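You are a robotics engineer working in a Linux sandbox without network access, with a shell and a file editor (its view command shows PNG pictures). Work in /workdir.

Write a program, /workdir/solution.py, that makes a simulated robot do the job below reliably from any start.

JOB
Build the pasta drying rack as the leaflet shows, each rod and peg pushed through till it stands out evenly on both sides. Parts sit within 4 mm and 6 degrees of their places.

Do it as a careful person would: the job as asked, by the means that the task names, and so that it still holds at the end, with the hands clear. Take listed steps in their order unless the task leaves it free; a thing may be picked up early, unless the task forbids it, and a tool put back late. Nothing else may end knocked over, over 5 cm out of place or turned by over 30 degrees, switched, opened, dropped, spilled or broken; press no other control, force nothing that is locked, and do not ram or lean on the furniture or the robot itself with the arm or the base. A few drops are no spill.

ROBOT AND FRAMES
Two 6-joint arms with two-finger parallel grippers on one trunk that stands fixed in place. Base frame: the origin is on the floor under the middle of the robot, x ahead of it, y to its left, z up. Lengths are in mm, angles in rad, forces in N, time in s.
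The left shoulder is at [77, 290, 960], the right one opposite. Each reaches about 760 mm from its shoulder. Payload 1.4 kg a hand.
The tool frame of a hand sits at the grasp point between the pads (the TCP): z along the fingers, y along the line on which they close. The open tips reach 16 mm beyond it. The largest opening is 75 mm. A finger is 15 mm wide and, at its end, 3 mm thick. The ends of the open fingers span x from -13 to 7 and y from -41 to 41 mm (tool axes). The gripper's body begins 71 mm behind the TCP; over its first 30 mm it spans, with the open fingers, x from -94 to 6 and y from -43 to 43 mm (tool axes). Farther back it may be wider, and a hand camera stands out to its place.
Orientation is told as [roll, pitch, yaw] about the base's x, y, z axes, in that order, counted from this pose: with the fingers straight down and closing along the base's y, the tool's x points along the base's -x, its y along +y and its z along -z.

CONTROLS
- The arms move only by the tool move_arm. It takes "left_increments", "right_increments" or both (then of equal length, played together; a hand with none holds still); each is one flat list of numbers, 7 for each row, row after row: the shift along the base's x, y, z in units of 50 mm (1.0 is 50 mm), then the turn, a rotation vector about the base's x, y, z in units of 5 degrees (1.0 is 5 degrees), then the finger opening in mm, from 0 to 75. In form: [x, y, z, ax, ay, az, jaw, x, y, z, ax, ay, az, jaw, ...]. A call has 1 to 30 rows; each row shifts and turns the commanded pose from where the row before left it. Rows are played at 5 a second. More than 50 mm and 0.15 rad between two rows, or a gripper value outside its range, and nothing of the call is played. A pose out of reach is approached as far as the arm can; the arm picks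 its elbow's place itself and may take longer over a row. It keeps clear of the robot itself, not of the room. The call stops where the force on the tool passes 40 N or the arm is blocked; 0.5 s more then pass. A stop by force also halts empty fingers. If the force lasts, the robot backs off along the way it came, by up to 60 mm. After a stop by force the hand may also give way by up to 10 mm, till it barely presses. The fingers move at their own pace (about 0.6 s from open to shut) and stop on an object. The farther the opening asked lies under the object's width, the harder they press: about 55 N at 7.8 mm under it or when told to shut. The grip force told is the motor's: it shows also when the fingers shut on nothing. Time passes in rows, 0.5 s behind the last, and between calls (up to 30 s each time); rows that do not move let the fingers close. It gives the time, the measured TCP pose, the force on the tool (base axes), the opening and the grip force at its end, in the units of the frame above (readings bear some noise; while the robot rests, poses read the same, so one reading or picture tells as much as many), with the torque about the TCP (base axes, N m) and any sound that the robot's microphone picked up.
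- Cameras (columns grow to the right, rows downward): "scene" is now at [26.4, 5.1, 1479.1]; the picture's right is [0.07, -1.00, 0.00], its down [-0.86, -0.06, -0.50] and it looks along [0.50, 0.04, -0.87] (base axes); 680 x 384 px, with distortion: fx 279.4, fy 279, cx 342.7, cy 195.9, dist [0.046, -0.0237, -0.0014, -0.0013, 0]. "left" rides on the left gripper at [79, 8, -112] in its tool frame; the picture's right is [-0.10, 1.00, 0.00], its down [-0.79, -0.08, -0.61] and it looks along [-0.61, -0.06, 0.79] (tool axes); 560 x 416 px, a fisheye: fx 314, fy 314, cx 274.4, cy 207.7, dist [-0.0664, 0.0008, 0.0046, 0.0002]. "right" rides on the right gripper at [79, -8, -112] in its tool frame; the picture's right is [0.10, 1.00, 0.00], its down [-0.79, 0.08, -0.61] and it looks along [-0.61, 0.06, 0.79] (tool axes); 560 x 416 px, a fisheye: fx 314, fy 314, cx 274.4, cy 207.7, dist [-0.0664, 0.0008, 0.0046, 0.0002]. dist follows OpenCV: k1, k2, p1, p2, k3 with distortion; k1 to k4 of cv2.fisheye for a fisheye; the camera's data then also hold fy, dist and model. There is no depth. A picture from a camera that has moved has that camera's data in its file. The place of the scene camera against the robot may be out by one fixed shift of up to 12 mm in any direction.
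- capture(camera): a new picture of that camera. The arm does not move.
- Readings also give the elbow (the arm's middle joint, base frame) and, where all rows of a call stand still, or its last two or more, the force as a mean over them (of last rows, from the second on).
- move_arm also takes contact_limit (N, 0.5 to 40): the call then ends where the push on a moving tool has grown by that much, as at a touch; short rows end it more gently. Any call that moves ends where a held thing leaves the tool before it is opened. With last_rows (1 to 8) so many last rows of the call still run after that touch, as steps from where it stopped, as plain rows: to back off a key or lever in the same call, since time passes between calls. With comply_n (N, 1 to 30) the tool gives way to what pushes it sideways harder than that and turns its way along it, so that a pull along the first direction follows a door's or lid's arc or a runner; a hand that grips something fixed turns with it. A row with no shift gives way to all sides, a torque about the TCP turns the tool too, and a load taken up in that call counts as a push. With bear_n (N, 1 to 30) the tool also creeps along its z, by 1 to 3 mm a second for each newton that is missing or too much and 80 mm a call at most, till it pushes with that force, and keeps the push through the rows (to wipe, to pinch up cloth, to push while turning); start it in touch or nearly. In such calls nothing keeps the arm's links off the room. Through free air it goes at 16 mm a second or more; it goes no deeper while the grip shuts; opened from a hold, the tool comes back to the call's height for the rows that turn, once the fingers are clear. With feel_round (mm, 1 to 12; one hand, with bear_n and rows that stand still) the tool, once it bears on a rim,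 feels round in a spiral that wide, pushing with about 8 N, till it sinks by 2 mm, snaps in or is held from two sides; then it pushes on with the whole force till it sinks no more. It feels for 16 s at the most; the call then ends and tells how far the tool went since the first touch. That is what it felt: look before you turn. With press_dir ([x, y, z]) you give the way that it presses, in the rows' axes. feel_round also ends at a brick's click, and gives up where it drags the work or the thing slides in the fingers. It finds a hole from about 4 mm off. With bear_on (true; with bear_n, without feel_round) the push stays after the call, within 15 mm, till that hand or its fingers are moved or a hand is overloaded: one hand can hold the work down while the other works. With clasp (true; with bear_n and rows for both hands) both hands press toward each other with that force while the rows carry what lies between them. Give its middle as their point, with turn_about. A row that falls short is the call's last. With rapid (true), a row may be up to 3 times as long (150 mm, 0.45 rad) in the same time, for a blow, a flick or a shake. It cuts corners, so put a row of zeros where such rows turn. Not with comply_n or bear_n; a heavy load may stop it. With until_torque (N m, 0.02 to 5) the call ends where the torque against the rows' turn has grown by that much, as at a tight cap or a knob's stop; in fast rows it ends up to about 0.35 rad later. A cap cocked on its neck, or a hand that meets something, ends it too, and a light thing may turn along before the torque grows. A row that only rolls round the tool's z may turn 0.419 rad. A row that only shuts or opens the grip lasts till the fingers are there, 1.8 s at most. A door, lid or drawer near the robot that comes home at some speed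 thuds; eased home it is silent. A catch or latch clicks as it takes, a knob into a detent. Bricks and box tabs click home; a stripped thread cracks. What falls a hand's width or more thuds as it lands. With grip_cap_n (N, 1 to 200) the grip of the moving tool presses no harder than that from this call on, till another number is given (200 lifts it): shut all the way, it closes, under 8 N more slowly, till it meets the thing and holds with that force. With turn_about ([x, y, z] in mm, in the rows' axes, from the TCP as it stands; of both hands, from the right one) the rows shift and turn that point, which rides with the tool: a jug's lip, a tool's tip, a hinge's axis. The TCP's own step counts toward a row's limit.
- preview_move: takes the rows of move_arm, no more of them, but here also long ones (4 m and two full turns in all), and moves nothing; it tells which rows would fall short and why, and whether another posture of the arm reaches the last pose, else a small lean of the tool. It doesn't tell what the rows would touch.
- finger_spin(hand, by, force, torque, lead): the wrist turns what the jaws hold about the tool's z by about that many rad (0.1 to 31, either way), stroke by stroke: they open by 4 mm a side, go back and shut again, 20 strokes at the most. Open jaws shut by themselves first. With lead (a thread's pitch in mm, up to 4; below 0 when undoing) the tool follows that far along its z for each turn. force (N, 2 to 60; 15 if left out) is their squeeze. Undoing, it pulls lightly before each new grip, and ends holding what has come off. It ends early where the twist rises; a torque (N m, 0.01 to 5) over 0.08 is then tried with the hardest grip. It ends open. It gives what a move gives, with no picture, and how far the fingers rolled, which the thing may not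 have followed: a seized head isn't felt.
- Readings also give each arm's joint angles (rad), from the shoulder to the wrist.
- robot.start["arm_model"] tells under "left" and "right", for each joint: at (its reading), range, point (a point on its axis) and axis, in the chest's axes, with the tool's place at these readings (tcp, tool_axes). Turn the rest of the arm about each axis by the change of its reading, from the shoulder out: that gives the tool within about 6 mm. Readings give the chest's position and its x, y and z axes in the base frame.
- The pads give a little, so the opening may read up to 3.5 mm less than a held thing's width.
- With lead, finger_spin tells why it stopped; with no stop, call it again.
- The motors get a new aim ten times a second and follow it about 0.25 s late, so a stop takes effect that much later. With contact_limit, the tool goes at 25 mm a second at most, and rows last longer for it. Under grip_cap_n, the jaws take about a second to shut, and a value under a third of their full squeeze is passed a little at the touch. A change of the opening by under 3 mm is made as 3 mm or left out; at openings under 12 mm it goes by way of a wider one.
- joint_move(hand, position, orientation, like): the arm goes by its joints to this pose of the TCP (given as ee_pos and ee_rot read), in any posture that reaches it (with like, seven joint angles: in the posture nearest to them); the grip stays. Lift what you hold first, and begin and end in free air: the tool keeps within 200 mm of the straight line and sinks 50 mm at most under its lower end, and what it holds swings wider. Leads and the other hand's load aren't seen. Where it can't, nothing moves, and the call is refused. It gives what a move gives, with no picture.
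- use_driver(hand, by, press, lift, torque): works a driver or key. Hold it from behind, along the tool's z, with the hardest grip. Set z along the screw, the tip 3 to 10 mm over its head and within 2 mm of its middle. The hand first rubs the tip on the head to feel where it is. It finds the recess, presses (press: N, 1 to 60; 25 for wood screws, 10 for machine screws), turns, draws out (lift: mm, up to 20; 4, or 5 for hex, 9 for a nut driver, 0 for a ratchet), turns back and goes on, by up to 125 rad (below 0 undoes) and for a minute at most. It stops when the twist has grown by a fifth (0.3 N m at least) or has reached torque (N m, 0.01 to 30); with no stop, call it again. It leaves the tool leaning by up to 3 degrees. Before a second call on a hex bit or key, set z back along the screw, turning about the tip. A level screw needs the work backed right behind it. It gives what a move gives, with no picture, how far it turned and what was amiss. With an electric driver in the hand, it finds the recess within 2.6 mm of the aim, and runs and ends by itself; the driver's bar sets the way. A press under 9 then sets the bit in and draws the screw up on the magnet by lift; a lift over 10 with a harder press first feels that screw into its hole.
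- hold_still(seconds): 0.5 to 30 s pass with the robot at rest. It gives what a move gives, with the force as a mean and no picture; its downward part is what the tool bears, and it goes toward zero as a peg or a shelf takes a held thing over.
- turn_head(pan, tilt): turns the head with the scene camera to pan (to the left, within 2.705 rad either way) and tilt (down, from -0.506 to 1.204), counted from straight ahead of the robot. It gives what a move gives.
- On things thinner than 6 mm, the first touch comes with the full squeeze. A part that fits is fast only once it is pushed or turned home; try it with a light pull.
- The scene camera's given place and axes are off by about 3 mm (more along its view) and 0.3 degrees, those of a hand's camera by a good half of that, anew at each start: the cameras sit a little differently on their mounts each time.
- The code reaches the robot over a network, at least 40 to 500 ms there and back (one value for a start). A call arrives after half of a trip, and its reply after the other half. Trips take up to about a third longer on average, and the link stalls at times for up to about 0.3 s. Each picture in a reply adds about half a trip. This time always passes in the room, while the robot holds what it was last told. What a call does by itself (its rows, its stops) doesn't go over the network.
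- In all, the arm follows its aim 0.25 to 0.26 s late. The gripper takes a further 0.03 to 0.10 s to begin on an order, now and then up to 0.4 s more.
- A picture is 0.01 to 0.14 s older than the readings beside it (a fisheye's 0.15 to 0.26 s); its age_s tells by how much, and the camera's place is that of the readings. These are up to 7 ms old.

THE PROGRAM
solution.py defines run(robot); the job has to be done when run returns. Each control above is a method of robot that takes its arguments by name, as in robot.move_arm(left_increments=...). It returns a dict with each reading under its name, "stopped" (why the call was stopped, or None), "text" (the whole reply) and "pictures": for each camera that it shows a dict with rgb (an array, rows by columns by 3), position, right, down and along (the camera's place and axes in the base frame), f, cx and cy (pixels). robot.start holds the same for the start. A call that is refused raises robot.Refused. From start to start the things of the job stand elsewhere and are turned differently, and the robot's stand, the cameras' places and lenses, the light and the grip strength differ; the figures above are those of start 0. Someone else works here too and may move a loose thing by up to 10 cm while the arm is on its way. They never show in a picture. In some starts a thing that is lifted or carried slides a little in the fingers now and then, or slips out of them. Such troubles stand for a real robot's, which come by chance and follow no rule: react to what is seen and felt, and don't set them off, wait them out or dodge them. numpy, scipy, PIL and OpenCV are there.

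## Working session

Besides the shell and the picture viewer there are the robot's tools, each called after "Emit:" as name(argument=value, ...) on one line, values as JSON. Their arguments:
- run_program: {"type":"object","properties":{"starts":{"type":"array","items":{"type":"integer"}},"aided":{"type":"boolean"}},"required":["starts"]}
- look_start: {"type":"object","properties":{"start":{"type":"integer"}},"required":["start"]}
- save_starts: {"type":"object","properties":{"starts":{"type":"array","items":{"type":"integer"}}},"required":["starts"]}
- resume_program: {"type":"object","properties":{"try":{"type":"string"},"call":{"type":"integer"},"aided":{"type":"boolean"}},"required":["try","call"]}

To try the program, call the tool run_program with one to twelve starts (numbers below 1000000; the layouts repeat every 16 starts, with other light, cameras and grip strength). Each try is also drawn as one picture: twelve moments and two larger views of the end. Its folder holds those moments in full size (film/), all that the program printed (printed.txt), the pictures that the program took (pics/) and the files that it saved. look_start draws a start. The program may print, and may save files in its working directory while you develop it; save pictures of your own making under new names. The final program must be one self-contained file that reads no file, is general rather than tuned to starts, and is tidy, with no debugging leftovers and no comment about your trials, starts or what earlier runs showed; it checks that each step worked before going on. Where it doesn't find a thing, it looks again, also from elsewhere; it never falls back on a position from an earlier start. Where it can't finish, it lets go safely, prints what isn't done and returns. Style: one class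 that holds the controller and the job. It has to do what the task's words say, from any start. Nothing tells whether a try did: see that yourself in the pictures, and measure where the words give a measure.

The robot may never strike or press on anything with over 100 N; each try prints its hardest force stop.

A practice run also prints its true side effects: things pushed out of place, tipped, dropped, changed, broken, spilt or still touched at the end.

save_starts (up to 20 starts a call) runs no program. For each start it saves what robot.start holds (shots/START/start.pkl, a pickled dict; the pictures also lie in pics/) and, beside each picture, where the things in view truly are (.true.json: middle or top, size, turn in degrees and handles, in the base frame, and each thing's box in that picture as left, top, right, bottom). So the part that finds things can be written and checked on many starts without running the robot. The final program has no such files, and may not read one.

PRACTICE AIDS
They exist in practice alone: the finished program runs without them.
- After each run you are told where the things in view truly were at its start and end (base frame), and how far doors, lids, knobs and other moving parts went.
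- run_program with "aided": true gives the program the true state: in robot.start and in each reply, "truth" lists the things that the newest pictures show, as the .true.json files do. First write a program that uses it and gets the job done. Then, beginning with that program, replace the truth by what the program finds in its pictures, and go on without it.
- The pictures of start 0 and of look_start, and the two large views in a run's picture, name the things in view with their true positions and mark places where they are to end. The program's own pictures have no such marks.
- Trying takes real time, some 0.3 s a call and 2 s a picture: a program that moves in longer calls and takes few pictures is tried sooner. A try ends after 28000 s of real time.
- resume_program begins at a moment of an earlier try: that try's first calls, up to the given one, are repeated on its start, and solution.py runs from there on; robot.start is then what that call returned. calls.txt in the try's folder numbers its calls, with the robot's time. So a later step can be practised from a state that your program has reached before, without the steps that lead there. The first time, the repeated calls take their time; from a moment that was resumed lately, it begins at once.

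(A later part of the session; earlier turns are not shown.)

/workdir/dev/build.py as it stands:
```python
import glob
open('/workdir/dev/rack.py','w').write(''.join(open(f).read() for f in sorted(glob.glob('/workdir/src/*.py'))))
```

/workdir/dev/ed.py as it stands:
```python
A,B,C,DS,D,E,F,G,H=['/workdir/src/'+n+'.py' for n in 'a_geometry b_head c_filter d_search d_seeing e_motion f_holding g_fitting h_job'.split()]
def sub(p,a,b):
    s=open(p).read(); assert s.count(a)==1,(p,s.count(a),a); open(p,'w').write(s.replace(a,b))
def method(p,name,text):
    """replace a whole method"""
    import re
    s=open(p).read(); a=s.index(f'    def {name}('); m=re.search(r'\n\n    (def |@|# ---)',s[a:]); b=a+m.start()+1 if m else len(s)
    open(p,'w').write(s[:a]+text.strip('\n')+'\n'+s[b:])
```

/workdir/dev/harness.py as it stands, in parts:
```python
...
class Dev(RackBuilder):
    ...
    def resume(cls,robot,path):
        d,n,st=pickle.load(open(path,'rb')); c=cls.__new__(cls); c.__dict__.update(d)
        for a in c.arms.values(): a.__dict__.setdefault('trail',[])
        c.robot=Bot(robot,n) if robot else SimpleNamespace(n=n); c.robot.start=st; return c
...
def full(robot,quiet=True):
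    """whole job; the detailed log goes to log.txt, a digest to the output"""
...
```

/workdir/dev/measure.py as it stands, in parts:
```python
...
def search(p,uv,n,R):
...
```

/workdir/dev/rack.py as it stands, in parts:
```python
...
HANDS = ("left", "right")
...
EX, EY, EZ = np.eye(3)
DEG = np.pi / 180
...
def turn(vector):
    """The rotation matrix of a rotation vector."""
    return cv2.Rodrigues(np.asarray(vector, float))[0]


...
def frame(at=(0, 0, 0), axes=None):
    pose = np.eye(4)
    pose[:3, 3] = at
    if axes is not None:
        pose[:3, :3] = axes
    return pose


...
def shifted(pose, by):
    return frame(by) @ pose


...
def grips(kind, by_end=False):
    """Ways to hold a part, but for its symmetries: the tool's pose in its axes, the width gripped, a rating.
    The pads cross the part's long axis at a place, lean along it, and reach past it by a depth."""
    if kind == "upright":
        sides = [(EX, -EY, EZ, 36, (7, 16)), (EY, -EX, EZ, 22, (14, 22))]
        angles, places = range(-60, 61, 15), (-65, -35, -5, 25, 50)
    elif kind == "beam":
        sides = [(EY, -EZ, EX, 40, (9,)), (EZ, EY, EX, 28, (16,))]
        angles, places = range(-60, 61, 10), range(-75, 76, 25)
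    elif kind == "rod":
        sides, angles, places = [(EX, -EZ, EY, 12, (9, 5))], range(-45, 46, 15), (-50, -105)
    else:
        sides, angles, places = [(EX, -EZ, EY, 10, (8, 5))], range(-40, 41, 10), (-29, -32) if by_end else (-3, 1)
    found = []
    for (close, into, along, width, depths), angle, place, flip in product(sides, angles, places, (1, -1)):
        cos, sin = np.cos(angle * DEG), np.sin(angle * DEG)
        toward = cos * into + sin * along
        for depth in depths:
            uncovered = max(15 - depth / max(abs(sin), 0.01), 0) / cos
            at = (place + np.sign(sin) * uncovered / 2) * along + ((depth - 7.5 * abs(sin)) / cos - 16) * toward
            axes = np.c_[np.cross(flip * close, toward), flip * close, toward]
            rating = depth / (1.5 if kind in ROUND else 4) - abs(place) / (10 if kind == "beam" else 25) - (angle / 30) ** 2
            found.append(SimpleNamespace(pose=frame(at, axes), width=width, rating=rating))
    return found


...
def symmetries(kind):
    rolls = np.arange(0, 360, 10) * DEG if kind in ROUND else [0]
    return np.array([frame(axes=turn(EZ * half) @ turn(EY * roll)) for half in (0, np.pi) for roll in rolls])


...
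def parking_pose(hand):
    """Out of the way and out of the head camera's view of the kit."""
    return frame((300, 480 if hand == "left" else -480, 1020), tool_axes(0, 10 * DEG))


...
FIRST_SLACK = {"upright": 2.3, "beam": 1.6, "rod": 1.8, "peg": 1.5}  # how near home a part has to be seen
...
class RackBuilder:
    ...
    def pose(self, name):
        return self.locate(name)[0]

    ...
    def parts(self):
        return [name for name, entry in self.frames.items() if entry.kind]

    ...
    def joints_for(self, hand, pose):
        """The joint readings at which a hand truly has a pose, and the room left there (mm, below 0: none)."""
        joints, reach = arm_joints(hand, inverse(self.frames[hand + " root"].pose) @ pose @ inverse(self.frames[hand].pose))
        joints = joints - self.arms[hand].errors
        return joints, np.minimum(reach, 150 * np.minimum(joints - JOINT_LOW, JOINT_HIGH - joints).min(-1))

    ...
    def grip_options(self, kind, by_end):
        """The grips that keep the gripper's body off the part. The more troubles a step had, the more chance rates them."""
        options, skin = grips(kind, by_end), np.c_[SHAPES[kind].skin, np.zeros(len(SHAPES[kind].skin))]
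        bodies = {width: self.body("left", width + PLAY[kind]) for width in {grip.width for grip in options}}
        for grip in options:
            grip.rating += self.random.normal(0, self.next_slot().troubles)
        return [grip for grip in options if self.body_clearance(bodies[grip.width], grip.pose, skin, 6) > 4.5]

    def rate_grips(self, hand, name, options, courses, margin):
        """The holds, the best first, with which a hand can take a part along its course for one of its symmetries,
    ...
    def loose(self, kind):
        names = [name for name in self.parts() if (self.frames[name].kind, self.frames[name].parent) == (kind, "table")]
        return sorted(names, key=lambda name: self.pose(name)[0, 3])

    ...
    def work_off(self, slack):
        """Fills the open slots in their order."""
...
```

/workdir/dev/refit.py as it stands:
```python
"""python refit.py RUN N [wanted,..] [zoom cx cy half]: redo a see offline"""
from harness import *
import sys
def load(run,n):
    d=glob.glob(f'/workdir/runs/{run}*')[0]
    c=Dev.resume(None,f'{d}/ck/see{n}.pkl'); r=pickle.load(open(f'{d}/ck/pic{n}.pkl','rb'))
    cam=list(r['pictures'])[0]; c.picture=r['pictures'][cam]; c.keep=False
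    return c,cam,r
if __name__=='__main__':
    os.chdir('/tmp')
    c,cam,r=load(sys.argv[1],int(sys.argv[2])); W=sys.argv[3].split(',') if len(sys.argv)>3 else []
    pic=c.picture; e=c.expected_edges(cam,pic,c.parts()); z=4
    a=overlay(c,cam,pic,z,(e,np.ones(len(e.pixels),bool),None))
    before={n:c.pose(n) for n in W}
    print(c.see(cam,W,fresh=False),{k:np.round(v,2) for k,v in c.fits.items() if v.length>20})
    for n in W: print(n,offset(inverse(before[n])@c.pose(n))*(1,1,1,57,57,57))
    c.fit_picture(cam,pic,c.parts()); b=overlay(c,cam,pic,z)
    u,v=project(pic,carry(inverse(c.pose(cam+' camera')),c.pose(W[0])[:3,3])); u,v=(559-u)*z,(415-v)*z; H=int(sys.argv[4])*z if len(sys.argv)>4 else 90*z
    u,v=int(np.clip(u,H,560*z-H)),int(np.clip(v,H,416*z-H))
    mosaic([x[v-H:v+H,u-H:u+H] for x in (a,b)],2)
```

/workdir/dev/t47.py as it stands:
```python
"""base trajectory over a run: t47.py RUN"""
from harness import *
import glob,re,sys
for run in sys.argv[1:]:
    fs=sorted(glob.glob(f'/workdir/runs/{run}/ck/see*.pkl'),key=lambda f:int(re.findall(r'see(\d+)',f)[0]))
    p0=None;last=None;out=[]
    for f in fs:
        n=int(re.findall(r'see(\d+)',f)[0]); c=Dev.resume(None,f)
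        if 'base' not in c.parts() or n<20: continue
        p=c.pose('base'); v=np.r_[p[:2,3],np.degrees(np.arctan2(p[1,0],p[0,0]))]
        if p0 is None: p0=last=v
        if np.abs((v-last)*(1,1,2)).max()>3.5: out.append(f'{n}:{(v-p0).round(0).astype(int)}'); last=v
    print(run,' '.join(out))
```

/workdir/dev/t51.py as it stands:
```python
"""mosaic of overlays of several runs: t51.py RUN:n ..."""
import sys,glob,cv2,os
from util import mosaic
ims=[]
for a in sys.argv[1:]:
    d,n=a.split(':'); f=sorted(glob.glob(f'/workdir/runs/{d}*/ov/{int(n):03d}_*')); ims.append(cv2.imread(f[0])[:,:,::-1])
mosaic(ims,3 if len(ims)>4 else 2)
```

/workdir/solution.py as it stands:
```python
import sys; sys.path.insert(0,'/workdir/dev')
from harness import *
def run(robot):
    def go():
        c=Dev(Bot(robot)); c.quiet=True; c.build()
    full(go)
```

```bash
cd /workdir/dev; export OMP_NUM_THREADS=1 OPENBLAS_NUM_THREADS=1; cat > t53.py <<'E'
from refit import *
c,cam,r=load('036_start59',385); c.arms['right'].joints=c.joints_for('right',parking_pose('right'))[0]
for s in c.slots: s.troubles=0
name='peg 1'; p0=c.frames[name].pose.copy(); print(c.pose(name)[:3,3],c.pose(name)[:3,1],c.pose('base')[:3,3])
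def skewed(g,a):
    at=g.pose[:3,3]+12*g.pose[:3,2]; at=at*EY
    return SimpleNamespace(pose=frame(at,turn(EZ*a))@frame(-at)@g.pose,width=round(g.width/np.cos(a)+25*abs(np.tan(a))),rating=g.rating-abs(a)*5)
base=c.grip_options('peg',False)
def count(opts):
    courses=np.stack([shifted(c.pose(name),50*EZ)@symmetries('peg'),c.pose(name)@symmetries('peg')],1)
    return [len(c.rate_grips(h,name,opts,courses,0.0)) for h in HANDS]
for a in (0,20,-20,40,-40): print(a,count([skewed(g,a*DEG) for g in base]))
for o in list(c.parts()):
    if o!=name: c.frames[o].kind=None
c.leaflet=np.zeros((0,3)); sk=[skewed(g,a*DEG) for g in base[::3] for a in (20,-20,40,-40)]
for x in (300,450,550,620,680,740):
    row=[]
    for y in (0,-150,-300):
        a=b=0
        for yaw in range(0,180,30):
            c.frames[name].pose=frame((x,y,5),turn(EZ*yaw*DEG)); ok=sum(count(base[::3]))>0; a+=ok; b+=ok or sum(count(sk))>0
        row.append(f'{a}>{b}')
    print(x,row,flush=True)
E
timeout 550 python t53.py
```

```text
[715.5  -65.5  746.33] [ 0.  1. -0.] [546.89  48.17 752.53]
0 [0, 0]
20 [0, 0]
-20 [0, 0]
40 [0, 0]
-40 [0, 0]
300 ['6>6', '6>6', '6>6']
450 ['6>6', '6>6', '6>6']
550 ['6>6', '6>6', '6>6']
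620 ['6>6', '6>6', '6>6']
680 ['0>0', '2>4', '5>5']
740 ['0>0', '0>0', '0>0']
```

```bash
cd /workdir/dev; export OMP_NUM_THREADS=1 OPENBLAS_NUM_THREADS=1; sed 's/range(-40, 41, 10), (-29, -32)/range(-70, 71, 10), (-29, -32)/' rack.py > rackx.py; cat > t53.py <<'E'
from refit import *
import rackx
c,cam,r=load('036_start59',385); c.arms['right'].joints=c.joints_for('right',parking_pose('right'))[0]
for s in c.slots: s.troubles=0
name='peg 1'; allg=rackx.grips('peg'); lean=lambda g:round(np.degrees(np.arcsin(g.pose[1,2])))
def count(opts):
    courses=np.stack([shifted(c.pose(name),50*EZ)@symmetries('peg'),c.pose(name)@symmetries('peg')],1)
    return [abs(lean(x.grip)) for h in HANDS for x in c.rate_grips(h,name,opts,courses,0.0)]
def skewed(g,a):
    at=g.pose[:3,3]+12*g.pose[:3,2]; at=at*EY
    return SimpleNamespace(pose=frame(at,turn(EZ*a))@frame(-at)@g.pose,width=round(g.width/np.cos(a)+25*abs(np.tan(a))),rating=g.rating-abs(a)*5)
print(count(allg),count([skewed(g,a*DEG) for g in allg[::3] for a in (20,-20,40,-40)]))
for o in list(c.parts()):
    if o!=name: c.frames[o].kind=None
c.leaflet=np.zeros((0,3))
for z in (5,21):
  for x in (680,720,760):
    row=[]
    for y in (0,-150,-300):
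        m=[]
        for yaw in range(0,180,30):
            c.frames[name].pose=frame((x,y,z),turn(EZ*yaw*DEG)); m.append(min(count(allg)+[99]))
        row.append(' '.join('%2d'%k if k<99 else ' -' for k in m))
    print(z,x,' | '.join(row),flush=True)
E
timeout 550 python t53.py
```

```text
[] []
5 680  - 50 50 50 50 50 |  -  - 40 40 40 40 |  - 20 30 40 30 20
5 720  -  -  -  -  -  - |  -  - 50 50 50  - |  -  - 40 50 40  -
5 760  -  -  -  -  -  - |  -  -  -  -  -  - |  -  -  -  -  -  -
21 680  0  0  0 30  0  0 |  0  0  0 30 10  0 |  0  0 10 40 10  0
21 720  0  0  0 50  0  0 |  0  0 10 40 40 10 |  0  0 20 50 20  0
21 760  0 10 40  - 10  0 |  0  0 10 50 50 10 |  0  0 30 60 30  0
```

```bash
cd /workdir/dev; export OMP_NUM_THREADS=1 OPENBLAS_NUM_THREADS=1; rm rackx.py; cat > e3.py <<'E'
from ed import *
sub(A,'''        sides, angles, places = [(EX, -EZ, EY, 10, (8, 5))], range(-40, 41, 10), (-29, -32) if by_end else (-3, 1)
''','''        sides = [(EX, -EZ, EY, 10, (8, 5))]
        angles, places = (range(-40, 41, 10), (-29, -32)) if by_end else (range(-50, 51, 10), (-3, 1))
''')
E
python e3.py; python build.py; cat > sol_shift.py <<'E'
import sys; sys.path.insert(0,'/workdir/dev')
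from harness import *
CK='/workdir/runs/037_start61/ck/%s.pkl'
CK,KIND_,SHIFT,YAW,UPTO=CK%'done2','peg',(-50,60,0),15,4
def run(robot):
    def go():
        c=Dev.resume(robot,CK); c.quiet=True; c.slots=c.slots[:UPTO]
        N=c.loose(KIND_); mid=np.mean([c.frames[n].pose[:3,3] for n in N],0)
        for n in N: c.frames[n].pose=frame(mid+SHIFT,turn(EZ*YAW*DEG))@frame(-mid)@c.frames[n].pose
        c.work_off(FIRST_SLACK)
    full(go)
E
cp sol_shift.py ../solution.py
```

```text
(no output)
```

Emit:
resume_program(try="037_start61", call=245)

```text
start 61: the program ran to its end; ended at 625 s after 80 calls; force stops 0; side effects: none; picture: runs/038_start61/film.png
truly, at the start (base frame, mm): rack base middle [582.0, -12.0, 751.0], turned 88.0 degrees; top beam middle [599.0, 158.0, 754.0], turned -76.0 degrees; upright middle [549.0, 269.0, 751.0], turned 1.0 degrees; locking peg middle [656.0, -194.0, 761.0], turned -89.0 degrees; upright middle [538.0, 353.0, 751.0], turned -3.0 degrees; locking peg middle [696.0, -193.0, 761.0], turned -89.0 degrees; drying rod middle [402.0, -238.0, 762.0], turned -98.0 degrees; drying rod middle [440.0, -243.0, 762.0], turned -98.0 degrees; drying rod middle [477.0, -248.0, 762.0], turned -98.0 degrees; drying rod middle [515.0, -254.0, 762.0], turned -98.0 degrees; drying rod middle [553.0, -259.0, 762.0], turned -98.0 degrees; rod rest middle [477.0, -248.0, 751.0], turned -98.0 degrees
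truly, at the end (base frame, mm): rack base middle [582.0, -12.0, 751.0], turned 88.0 degrees; top beam middle [582.0, -12.0, 946.0], turned -92.0 degrees; upright middle [470.0, -9.0, 864.0], turned -92.0 degrees; locking peg middle [653.0, -196.0, 761.0], turned -88.0 degrees; upright middle [694.0, -15.0, 864.0], turned -92.0 degrees; locking peg middle [694.0, -15.0, 966.0], turned -91.0 degrees; drying rod middle [402.0, -238.0, 762.0], turned -98.0 degrees; drying rod middle [440.0, -243.0, 762.0], turned -98.0 degrees; drying rod middle [477.0, -248.0, 762.0], turned -98.0 degrees; drying rod middle [515.0, -254.0, 762.0], turned -98.0 degrees; drying rod middle [553.0, -259.0, 762.0], turned -98.0 degrees; peg rest middle [673.0, -195.0, 750.0], turned -89.0 degrees; leaflet middle [895.0, -11.0, 873.0], turned -84.0 degrees; rod rest middle [477.0, -248.0, 751.0], turned -98.0 degrees
Trouble: the peg 0 cannot be seen in the expected place.
real 112 s
```

```bash
cd /workdir/dev; sed -i "s/^CK,KIND_.*/CK,KIND_,SHIFT,YAW,UPTO=CK%'done4','rod',(45,-55,0),12,7/" sol_shift.py; cp sol_shift.py ../solution.py
```

```text
(no output)
```

Emit:
resume_program(try="037_start61", call=375)

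```text
start 61: the program ran to its end; ended at 936 s after 113 calls; force stops 0; side effects: none; picture: runs/039_start61/film.png
truly, at the start (base frame, mm): rack base middle [582.0, -12.0, 751.0], turned 88.0 degrees; top beam middle [599.0, 158.0, 754.0], turned -76.0 degrees; upright middle [549.0, 269.0, 751.0], turned 1.0 degrees; locking peg middle [656.0, -194.0, 761.0], turned -89.0 degrees; upright middle [538.0, 353.0, 751.0], turned -3.0 degrees; locking peg middle [696.0, -193.0, 761.0], turned -89.0 degrees; drying rod middle [402.0, -238.0, 762.0], turned -98.0 degrees; drying rod middle [440.0, -243.0, 762.0], turned -98.0 degrees; drying rod middle [477.0, -248.0, 762.0], turned -98.0 degrees; drying rod middle [515.0, -254.0, 762.0], turned -98.0 degrees; drying rod middle [553.0, -259.0, 762.0], turned -98.0 degrees; rod rest middle [477.0, -248.0, 751.0], turned -98.0 degrees
truly, at the end (base frame, mm): rack base middle [582.0, -12.0, 751.0], turned 88.0 degrees; top beam middle [582.0, -12.0, 946.0], turned -92.0 degrees; upright middle [470.0, -9.0, 864.0], turned -92.0 degrees; locking peg middle [694.0, -16.0, 966.0], turned -92.0 degrees; upright middle [694.0, -15.0, 864.0], turned -92.0 degrees; locking peg middle [471.0, -10.0, 966.0], turned -92.0 degrees; drying rod middle [620.0, -13.0, 945.0], turned -92.0 degrees; drying rod middle [658.0, -14.0, 945.0], turned -92.0 degrees; drying rod middle [477.0, -248.0, 762.0], turned -98.0 degrees; drying rod middle [515.0, -253.0, 762.0], turned -98.0 degrees; drying rod middle [552.0, -259.0, 762.0], turned -98.0 degrees; peg rest middle [672.0, -194.0, 750.0], turned -89.0 degrees; rod rest middle [477.0, -248.0, 751.0], turned -98.0 degrees; leaflet middle [895.0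, -11.0, 873.0], turned -84.0 degrees
Trouble: the rod 1 cannot be seen in the expected place.
real 173 s
```

```bash
cd /workdir/dev; sed -i "s/^CK,KIND_.*/CK,KIND_,SHIFT,YAW,UPTO=CK%'done0','base',(-50,40,0),12,3/" sol_shift.py; cp sol_shift.py ../solution.py
```

```text
(no output)
```

Emit:
resume_program(try="037_start61", call=109)

```text
start 61: the program ran to its end; ended at 690 s after 239 calls; force stops 0; side effects: none; picture: runs/040_start61/film.png
truly, at the start (base frame, mm): rack base middle [582.0, -12.0, 751.0], turned 88.0 degrees; top beam middle [599.0, 158.0, 754.0], turned -76.0 degrees; upright middle [549.0, 269.0, 751.0], turned 1.0 degrees; locking peg middle [656.0, -194.0, 761.0], turned -89.0 degrees; upright middle [538.0, 353.0, 751.0], turned -3.0 degrees; locking peg middle [696.0, -193.0, 761.0], turned -89.0 degrees; drying rod middle [402.0, -238.0, 762.0], turned -98.0 degrees; drying rod middle [440.0, -243.0, 762.0], turned -98.0 degrees; drying rod middle [477.0, -248.0, 762.0], turned -98.0 degrees; drying rod middle [515.0, -254.0, 762.0], turned -98.0 degrees; drying rod middle [553.0, -259.0, 762.0], turned -98.0 degrees; rod rest middle [477.0, -248.0, 751.0], turned -98.0 degrees
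truly, at the end (base frame, mm): rack base middle [631.0, -223.0, 751.0], turned 6.0 degrees; top beam middle [630.0, -224.0, 946.0], turned -174.0 degrees; upright middle [618.0, -112.0, 864.0], turned -174.0 degrees; locking peg middle [531.0, -358.0, 761.0], turned -171.0 degrees; upright middle [643.0, -335.0, 864.0], turned -174.0 degrees; locking peg middle [538.0, -396.0, 761.0], turned -172.0 degrees; drying rod middle [357.0, -236.0, 762.0], turned -112.0 degrees; drying rod middle [393.0, -250.0, 762.0], turned -112.0 degrees; drying rod middle [428.0, -265.0, 762.0], turned -112.0 degrees; drying rod middle [457.0, -293.0, 762.0], turned -111.0 degrees; drying rod middle [484.0, -329.0, 762.0], turned -111.0 degrees; peg rest middle [538.0, -376.0, 750.0], turned -171.0 degrees; rod rest middle [427.0, -265.0, 751.0], turned -112.0 degrees; leaflet middle [895.0, -11.0, 873.0], turned -84.0 degrees
Trouble: the base cannot be seen in the expected place.
Trouble: no hand can take the upright 0 to its place.
real 340 s
```

```bash
cd /workdir; head -60 runs/040_start61/log.txt | cut -c1-200; cd dev;  python t47.py 040_start61; ls ../runs/040_start61/ov | head -30 | tr '\n' ' '
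```

```text
[109] tip upright 0 [ -51.04 -259.04   -9.62] [ 63.67 -77.55 -77.07] [0.92 1.04 1.01]
[114] see left bae:0.09/270 bem:0.97/1056 up0:1.00/530 up1:0.37/498
[117] see left bae:0.02/267 bem:0.97/842 up0:1.00/560 up1:0.37/546
[117] grasp upright 0 25 [-0.52  0.13 -2.05]
[118] grasp upright 0 0 [0.43 0.29 0.49]
[119] closed upright 0 35.4
[124] see right bae:0.00/111 up0:0.95/499 up1:0.26/632
[127] see right bae:0.00/179 up0:0.96/577 up1:0.22/688
[127] grasp upright 0 25 [-0.73  1.18 -0.29]
[128] grasp upright 0 0 [ 2.34 -2.43 -0.37]
[129] grasp upright 0 0 [0.35 0.69 0.75]
[130] closed upright 0 21.4
[138] see left bae:0.00/930 bem:0.99/997 up0:0.91/478 up1:0.00/144
[138] sight ['upright 0', 'base'] ['base'] [0.9  1.05 0.79]
[140] see left bae:0.00/584 up0:0.93/631 up1:0.19/642
[140] sight ['upright 0', 'base'] ['base'] [0.96 1.06 0.81]
[142] see left bae:0.00/988 bem:0.95/949 up0:0.94/640
[142] sight ['upright 0', 'base'] ['base'] [0.87 0.96 0.76]
Trouble: the base cannot be seen in the expected place.
[142] tip upright 0 [ 9.91  8.32 18.47] [ 1.79 -1.65  1.15] [0.87 0.96 0.76]
[146] spots base 0 [np.float64(0.79)]
[149] see left bae:0.96/667 up1:0.96/616 ro0:0.26/324 ro1:0.20/75 ro2:0.24/321 ro3:0.31/276 ro4:0.21/414 pe0:0.00/71 pe1:0.02/65
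[149] hints []
[151] tip upright 0 [-280.13  512.42  193.01] [ 43.35 -53.1   71.34] [1.68 2.63 0.9 ]
[155] see left bae:1.00/435 up1:0.68/160
[158] grasp upright 0 25 [-2.16  2.55  1.5 ]
[159] grasp upright 0 0 [ 0.83 -0.45  1.17]
[160] closed upright 0 21.4
[172] grasp upright 0 25 [ 0.22 -0.24 -1.21]
[173] grasp upright 0 0 [0.87 0.14 0.51]
[174] closed upright 0 21.4
[186] grasp upright 0 25 [ 1.05 -0.82  0.78]
[187] grasp upright 0 0 [0.33 0.05 0.81]
[188] closed upright 0 21.4
Trouble: no hand can take the upright 0 to its place.
[192] tip upright 0 [ -96.95 -116.99  266.45] [  8.58 144.49  20.86] [3.19 1.28 2.43]
[198] grasp upright 0 25 [ 0.38 -0.8   0.93]
[199] grasp upright 0 0 [ 0.96 -0.31 -1.11]
[200] closed upright 0 35.5
[211] sight ['upright 0', 'base'] [] [0.56 0.32 0.31]
[213] sight ['upright 0', 'base'] [] [0.45 0.27 0.28]
[216] tip upright 0 [-2.32  3.55  0.65] [0.57 0.26 0.32] [0.43 0.33 0.34]
[219] tip upright 0 [ 0.5  -0.2  -2.53] [-0.07 -0.14 -0.23] [0.43 0.33 0.32]
[222] tip upright 0 [  0.01  -0.02 -11.21] [ 0.2  -0.12 -0.18] [0.46 0.38 0.36]
[225] see right pe1:0.00/95
[225] tip upright 0 [  0.03  -0.28 -19.25] [-0.29  0.08  0.09] [0.3  0.25 0.36]
[225] drive -4.0 0.0 0.7457830728316708
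[228] see right pe1:0.00/94
[228] tip upright 0 [  0.05  -0.32 -19.24] [-0.34  0.02  0.31] [0.28 0.24 0.36]
[228] drive -4.0 3.3220481509821695 0.7603797230081994
[231] see right pe1:0.00/93
[231] tip upright 0 [  0.11  -0.37 -19.48] [-0.56 -0.22  0.44] [0.28 0.25 0.38]
[231] drive -4.0 6.6543139570879095 0.5218986637101892
[234] see right pe1:0.00/91
[234] tip upright 0 [  0.     0.06 -19.01] [0.3  0.02 0.12] [0.29 0.25 0.37]
[237] see right pe1:0.00/93
[237] tip upright 0 [  0.27  -0.25 -19.71] [-0.13 -0.1   0.18] [0.28 0.25 0.35]
[237] drive -4.0 0.0 0.2936880601617702
[240] see right pe1:0.00/93
[240] tip upright 0 [  0.09  -0.37 -19.51] [-0.47 -0.14  0.17] [0.29 0.25 0.37]
040_start61 149:[  91 -252  -91] 233:[  94 -251  -92] 242:[  98 -251  -93] 252:[ 101 -249  -95] 348:[  98 -250  -94]
114_left.jpg 117_left.jpg 124_right.jpg 127_right.jpg 135_right.jpg 138_left.jpg 140_left.jpg 142_left.jpg 149_left.jpg 155_left.jpg 158_left.jpg 169_right.jpg 172_right.jpg 183_left.jpg 186_left.jpg 196_right.jpg 198_right.jpg 208_right.jpg 211_left.jpg 213_left.jpg 215_left.jpg 216_right.jpg 218_left.jpg 219_right.jpg 221_left.jpg 222_right.jpg 224_left.jpg 225_right.jpg 227_left.jpg 228_right.jpg 
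```

```bash
cd /workdir/dev; python t51.py 040_start61:124 040_start61:135 040_start61:138 040_start61:140 040_start61:142 040_start61:149; sed -n 1,5p ../runs/040_start61/calls.txt; grep -c . ../runs/040_start61/calls.txt
```

```text
1 1.2 s turn_head
2 1.2 s capture
3 7.5 s move_arm
4 9.7 s move_arm
5 9.7 s capture
348
```

View /workdir/pics/m.png

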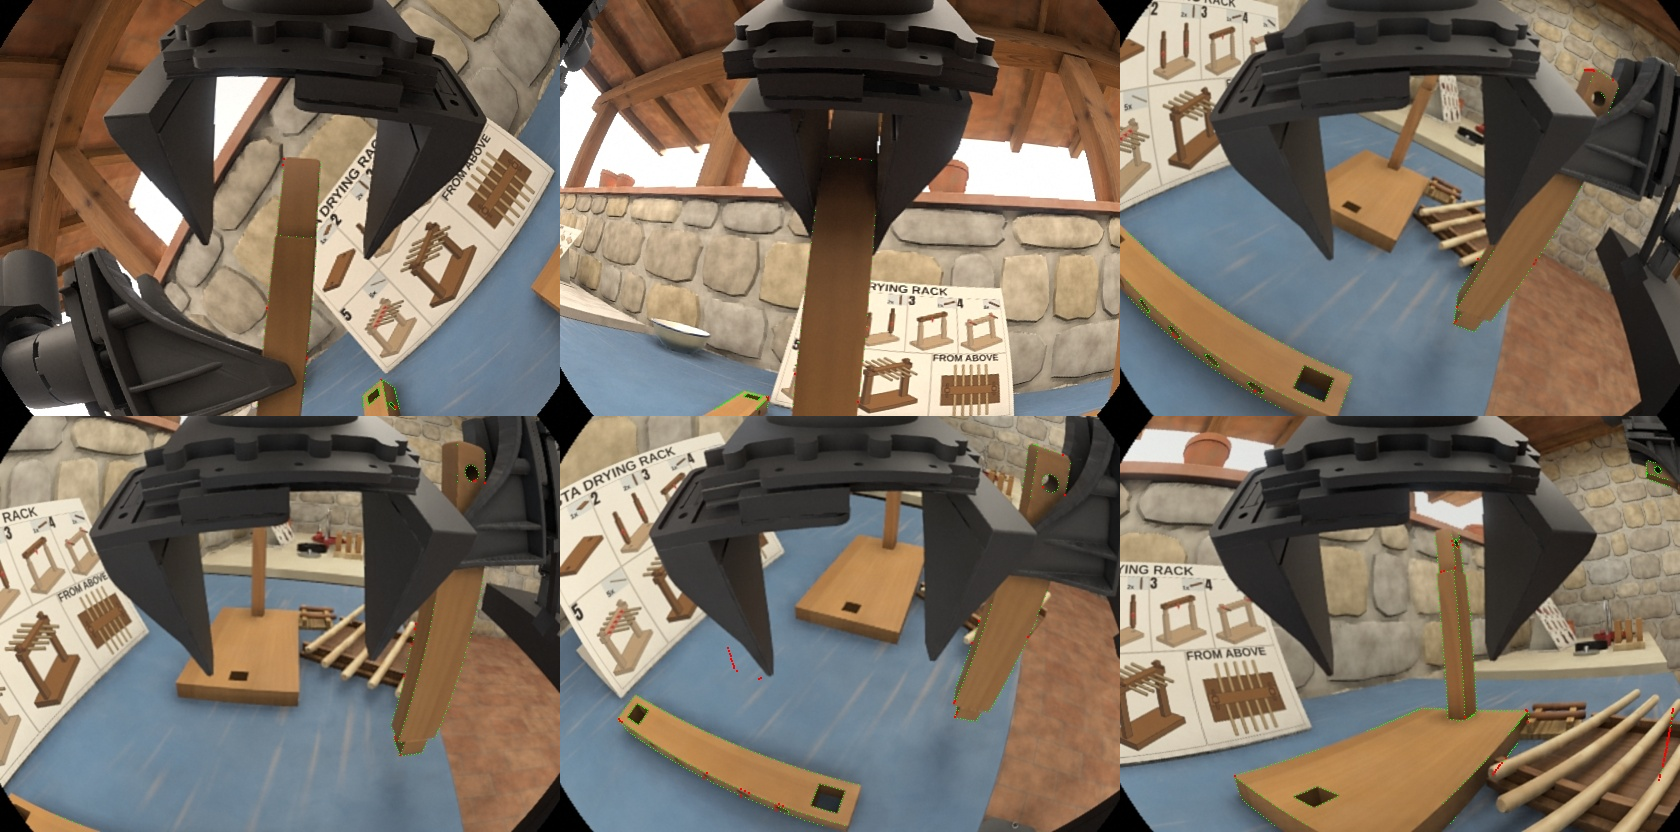

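```bash
cd /workdir; python - <<'E'
import glob,re
for f in sorted(glob.glob('runs/03[3-9]*/log.txt')):
    L=open(f).read().split('\n'); out=[]
    for i,l in enumerate(L):
        m=re.search(r'bae:(0\.\d+)/(\d+)',l)
        if m and float(m[1])<0.35 and int(m[2])>100:
            nxt=next((x for x in L[i+1:] if ' see ' not in x and ' slide ' not in x),'')
            out.append(f"{l.split()[0]}{m[1]}/{m[2]}:{(nxt.split()+['',''])[1]}")
    print(f[5:16],' '.join(out))
E
```

```text
033_start54 
033_start57 [284]0.34/192:tip [287]0.33/191:tip [290]0.32/191:tip [293]0.31/178:tip [296]0.30/191:tip [299]0.30/199:tip
034_start57 
035_start48 
035_start51 [590]0.24/421:inspect
035_start55 [329]0.34/554:sight [477]0.32/341:sight [546]0.34/302:sight [560]0.14/129:sight [562]0.32/164:sight [567]0.31/385:tip
035_start56 
036_start55 [443]0.28/260:sight [445]0.10/137:sight [447]0.11/137:tip [450]0.11/137:tip [453]0.19/137:tip [457]0.07/119:tip [460]0.09/119:tip [470]0.14/116:inspect [614]0.10/425:tip [655]0.30/371:sight
036_start58 
036_start59 [143]0.18/505:grasp [146]0.21/474:grasp [160]0.11/463:sight [167]0.17/326:sight [178]0.20/192:sight [180]0.14/173:sight
036_start60 
037_start59 
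037_start61 
037_start62 
037_start63 
038_start61 
039_start61 [459]0.15/133:sight [461]0.18/133:tip [464]0.17/133:tip [467]0.12/133:tip [471]0.11/131:tip [474]0.13/129:tip [477]0.14/119:tip [480]0.14/116:tip [483]0.14/116:tip [487]0.22/117:inspect
```

```bash
cd /workdir; ls; ls dev src; wc -l src/*.py dev/rack.py; df -h /workdir | tail -1; cat dev/final.py; cat dev/build.py; cat dev/sol_dev.py
```

```text
dev
pics
runs
shots
solution.py
src
src_027
src_036
start0
dev:
__pycache__
build.py
calib.pkl
ctl.py
e1.py
e2.py
e3.py
ed.py
final.py
harness.py
lib.py
measure.py
rack.py
rack036.py
refit.py
selfcol.pkl
show.py
sim.py
sol_dev.py
sol_res.py
sol_shift.py
t1.py
t10.py
t11.py
t12.py
t13.py
t14.py
t15.py
t16.py
t17.py
t18.py
t19.py
t2.py
t20.py
t21.py
t22.py
t23.py
t3.py
t30.py
t31.py
t32.py
t33.py
t34.py
t35.py
t36.py
t37.py
t38.py
t4.py
t40.py
t41.py
t42.py
t43.py
t44.py
t45.py
t46.py
t47.py
t48.py
t49.py
t5.py
t50.py
t51.py
t52.py
t53.py
t6.py
t7.py
t8.py
t9.py
util.py

src:
a_geometry.py
b_head.py
c_filter.py
d_search.py
d_seeing.py
e_motion.py
f_holding.py
g_fitting.py
h_job.py
   484 src/a_geometry.py
    77 src/b_head.py
   303 src/c_filter.py
   138 src/d_search.py
   146 src/d_seeing.py
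   189 src/e_motion.py
   206 src/f_holding.py
   264 src/g_fitting.py
   137 src/h_job.py
  1944 dev/rack.py
  3888 total
/dev/vda        252G   11G   71G  14% /
"""python dev/final.py OUT: rack.py without the notes"""
import ast,sys
src=open('/workdir/dev/rack.py').read(); lines=src.split('\n'); drop=set()
for n in ast.walk(ast.parse(src)):
    if isinstance(n,ast.Expr) and isinstance(n.value,ast.Call) and getattr(n.value.func,'attr','')=='note': drop|=set(range(n.lineno-1,n.end_lineno))
    if isinstance(n,ast.FunctionDef) and n.name=='note': drop|=set(range(n.lineno-2,n.end_lineno))
    if isinstance(n,ast.Assign) and getattr(n.targets[0],'attr','')=='last_fit': drop.add(n.lineno-1)
out='\n'.join(l for i,l in enumerate(lines) if i not in drop)
ast.parse(out); assert 'note(' not in out.replace('note_leaflet(','')
open(sys.argv[1],'w').write(out); print(len(out.split('\n')),'lines, longest',max(map(len,out.split('\n'))))
import glob
open('/workdir/dev/rack.py','w').write(''.join(open(f).read() for f in sorted(glob.glob('/workdir/src/*.py'))))
import sys; sys.path.insert(0,'/workdir/dev')
from harness import *
def run(robot):
    def go():
        c=Dev(Bot(robot)); c.quiet=True; c.build()
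    full(go)
```

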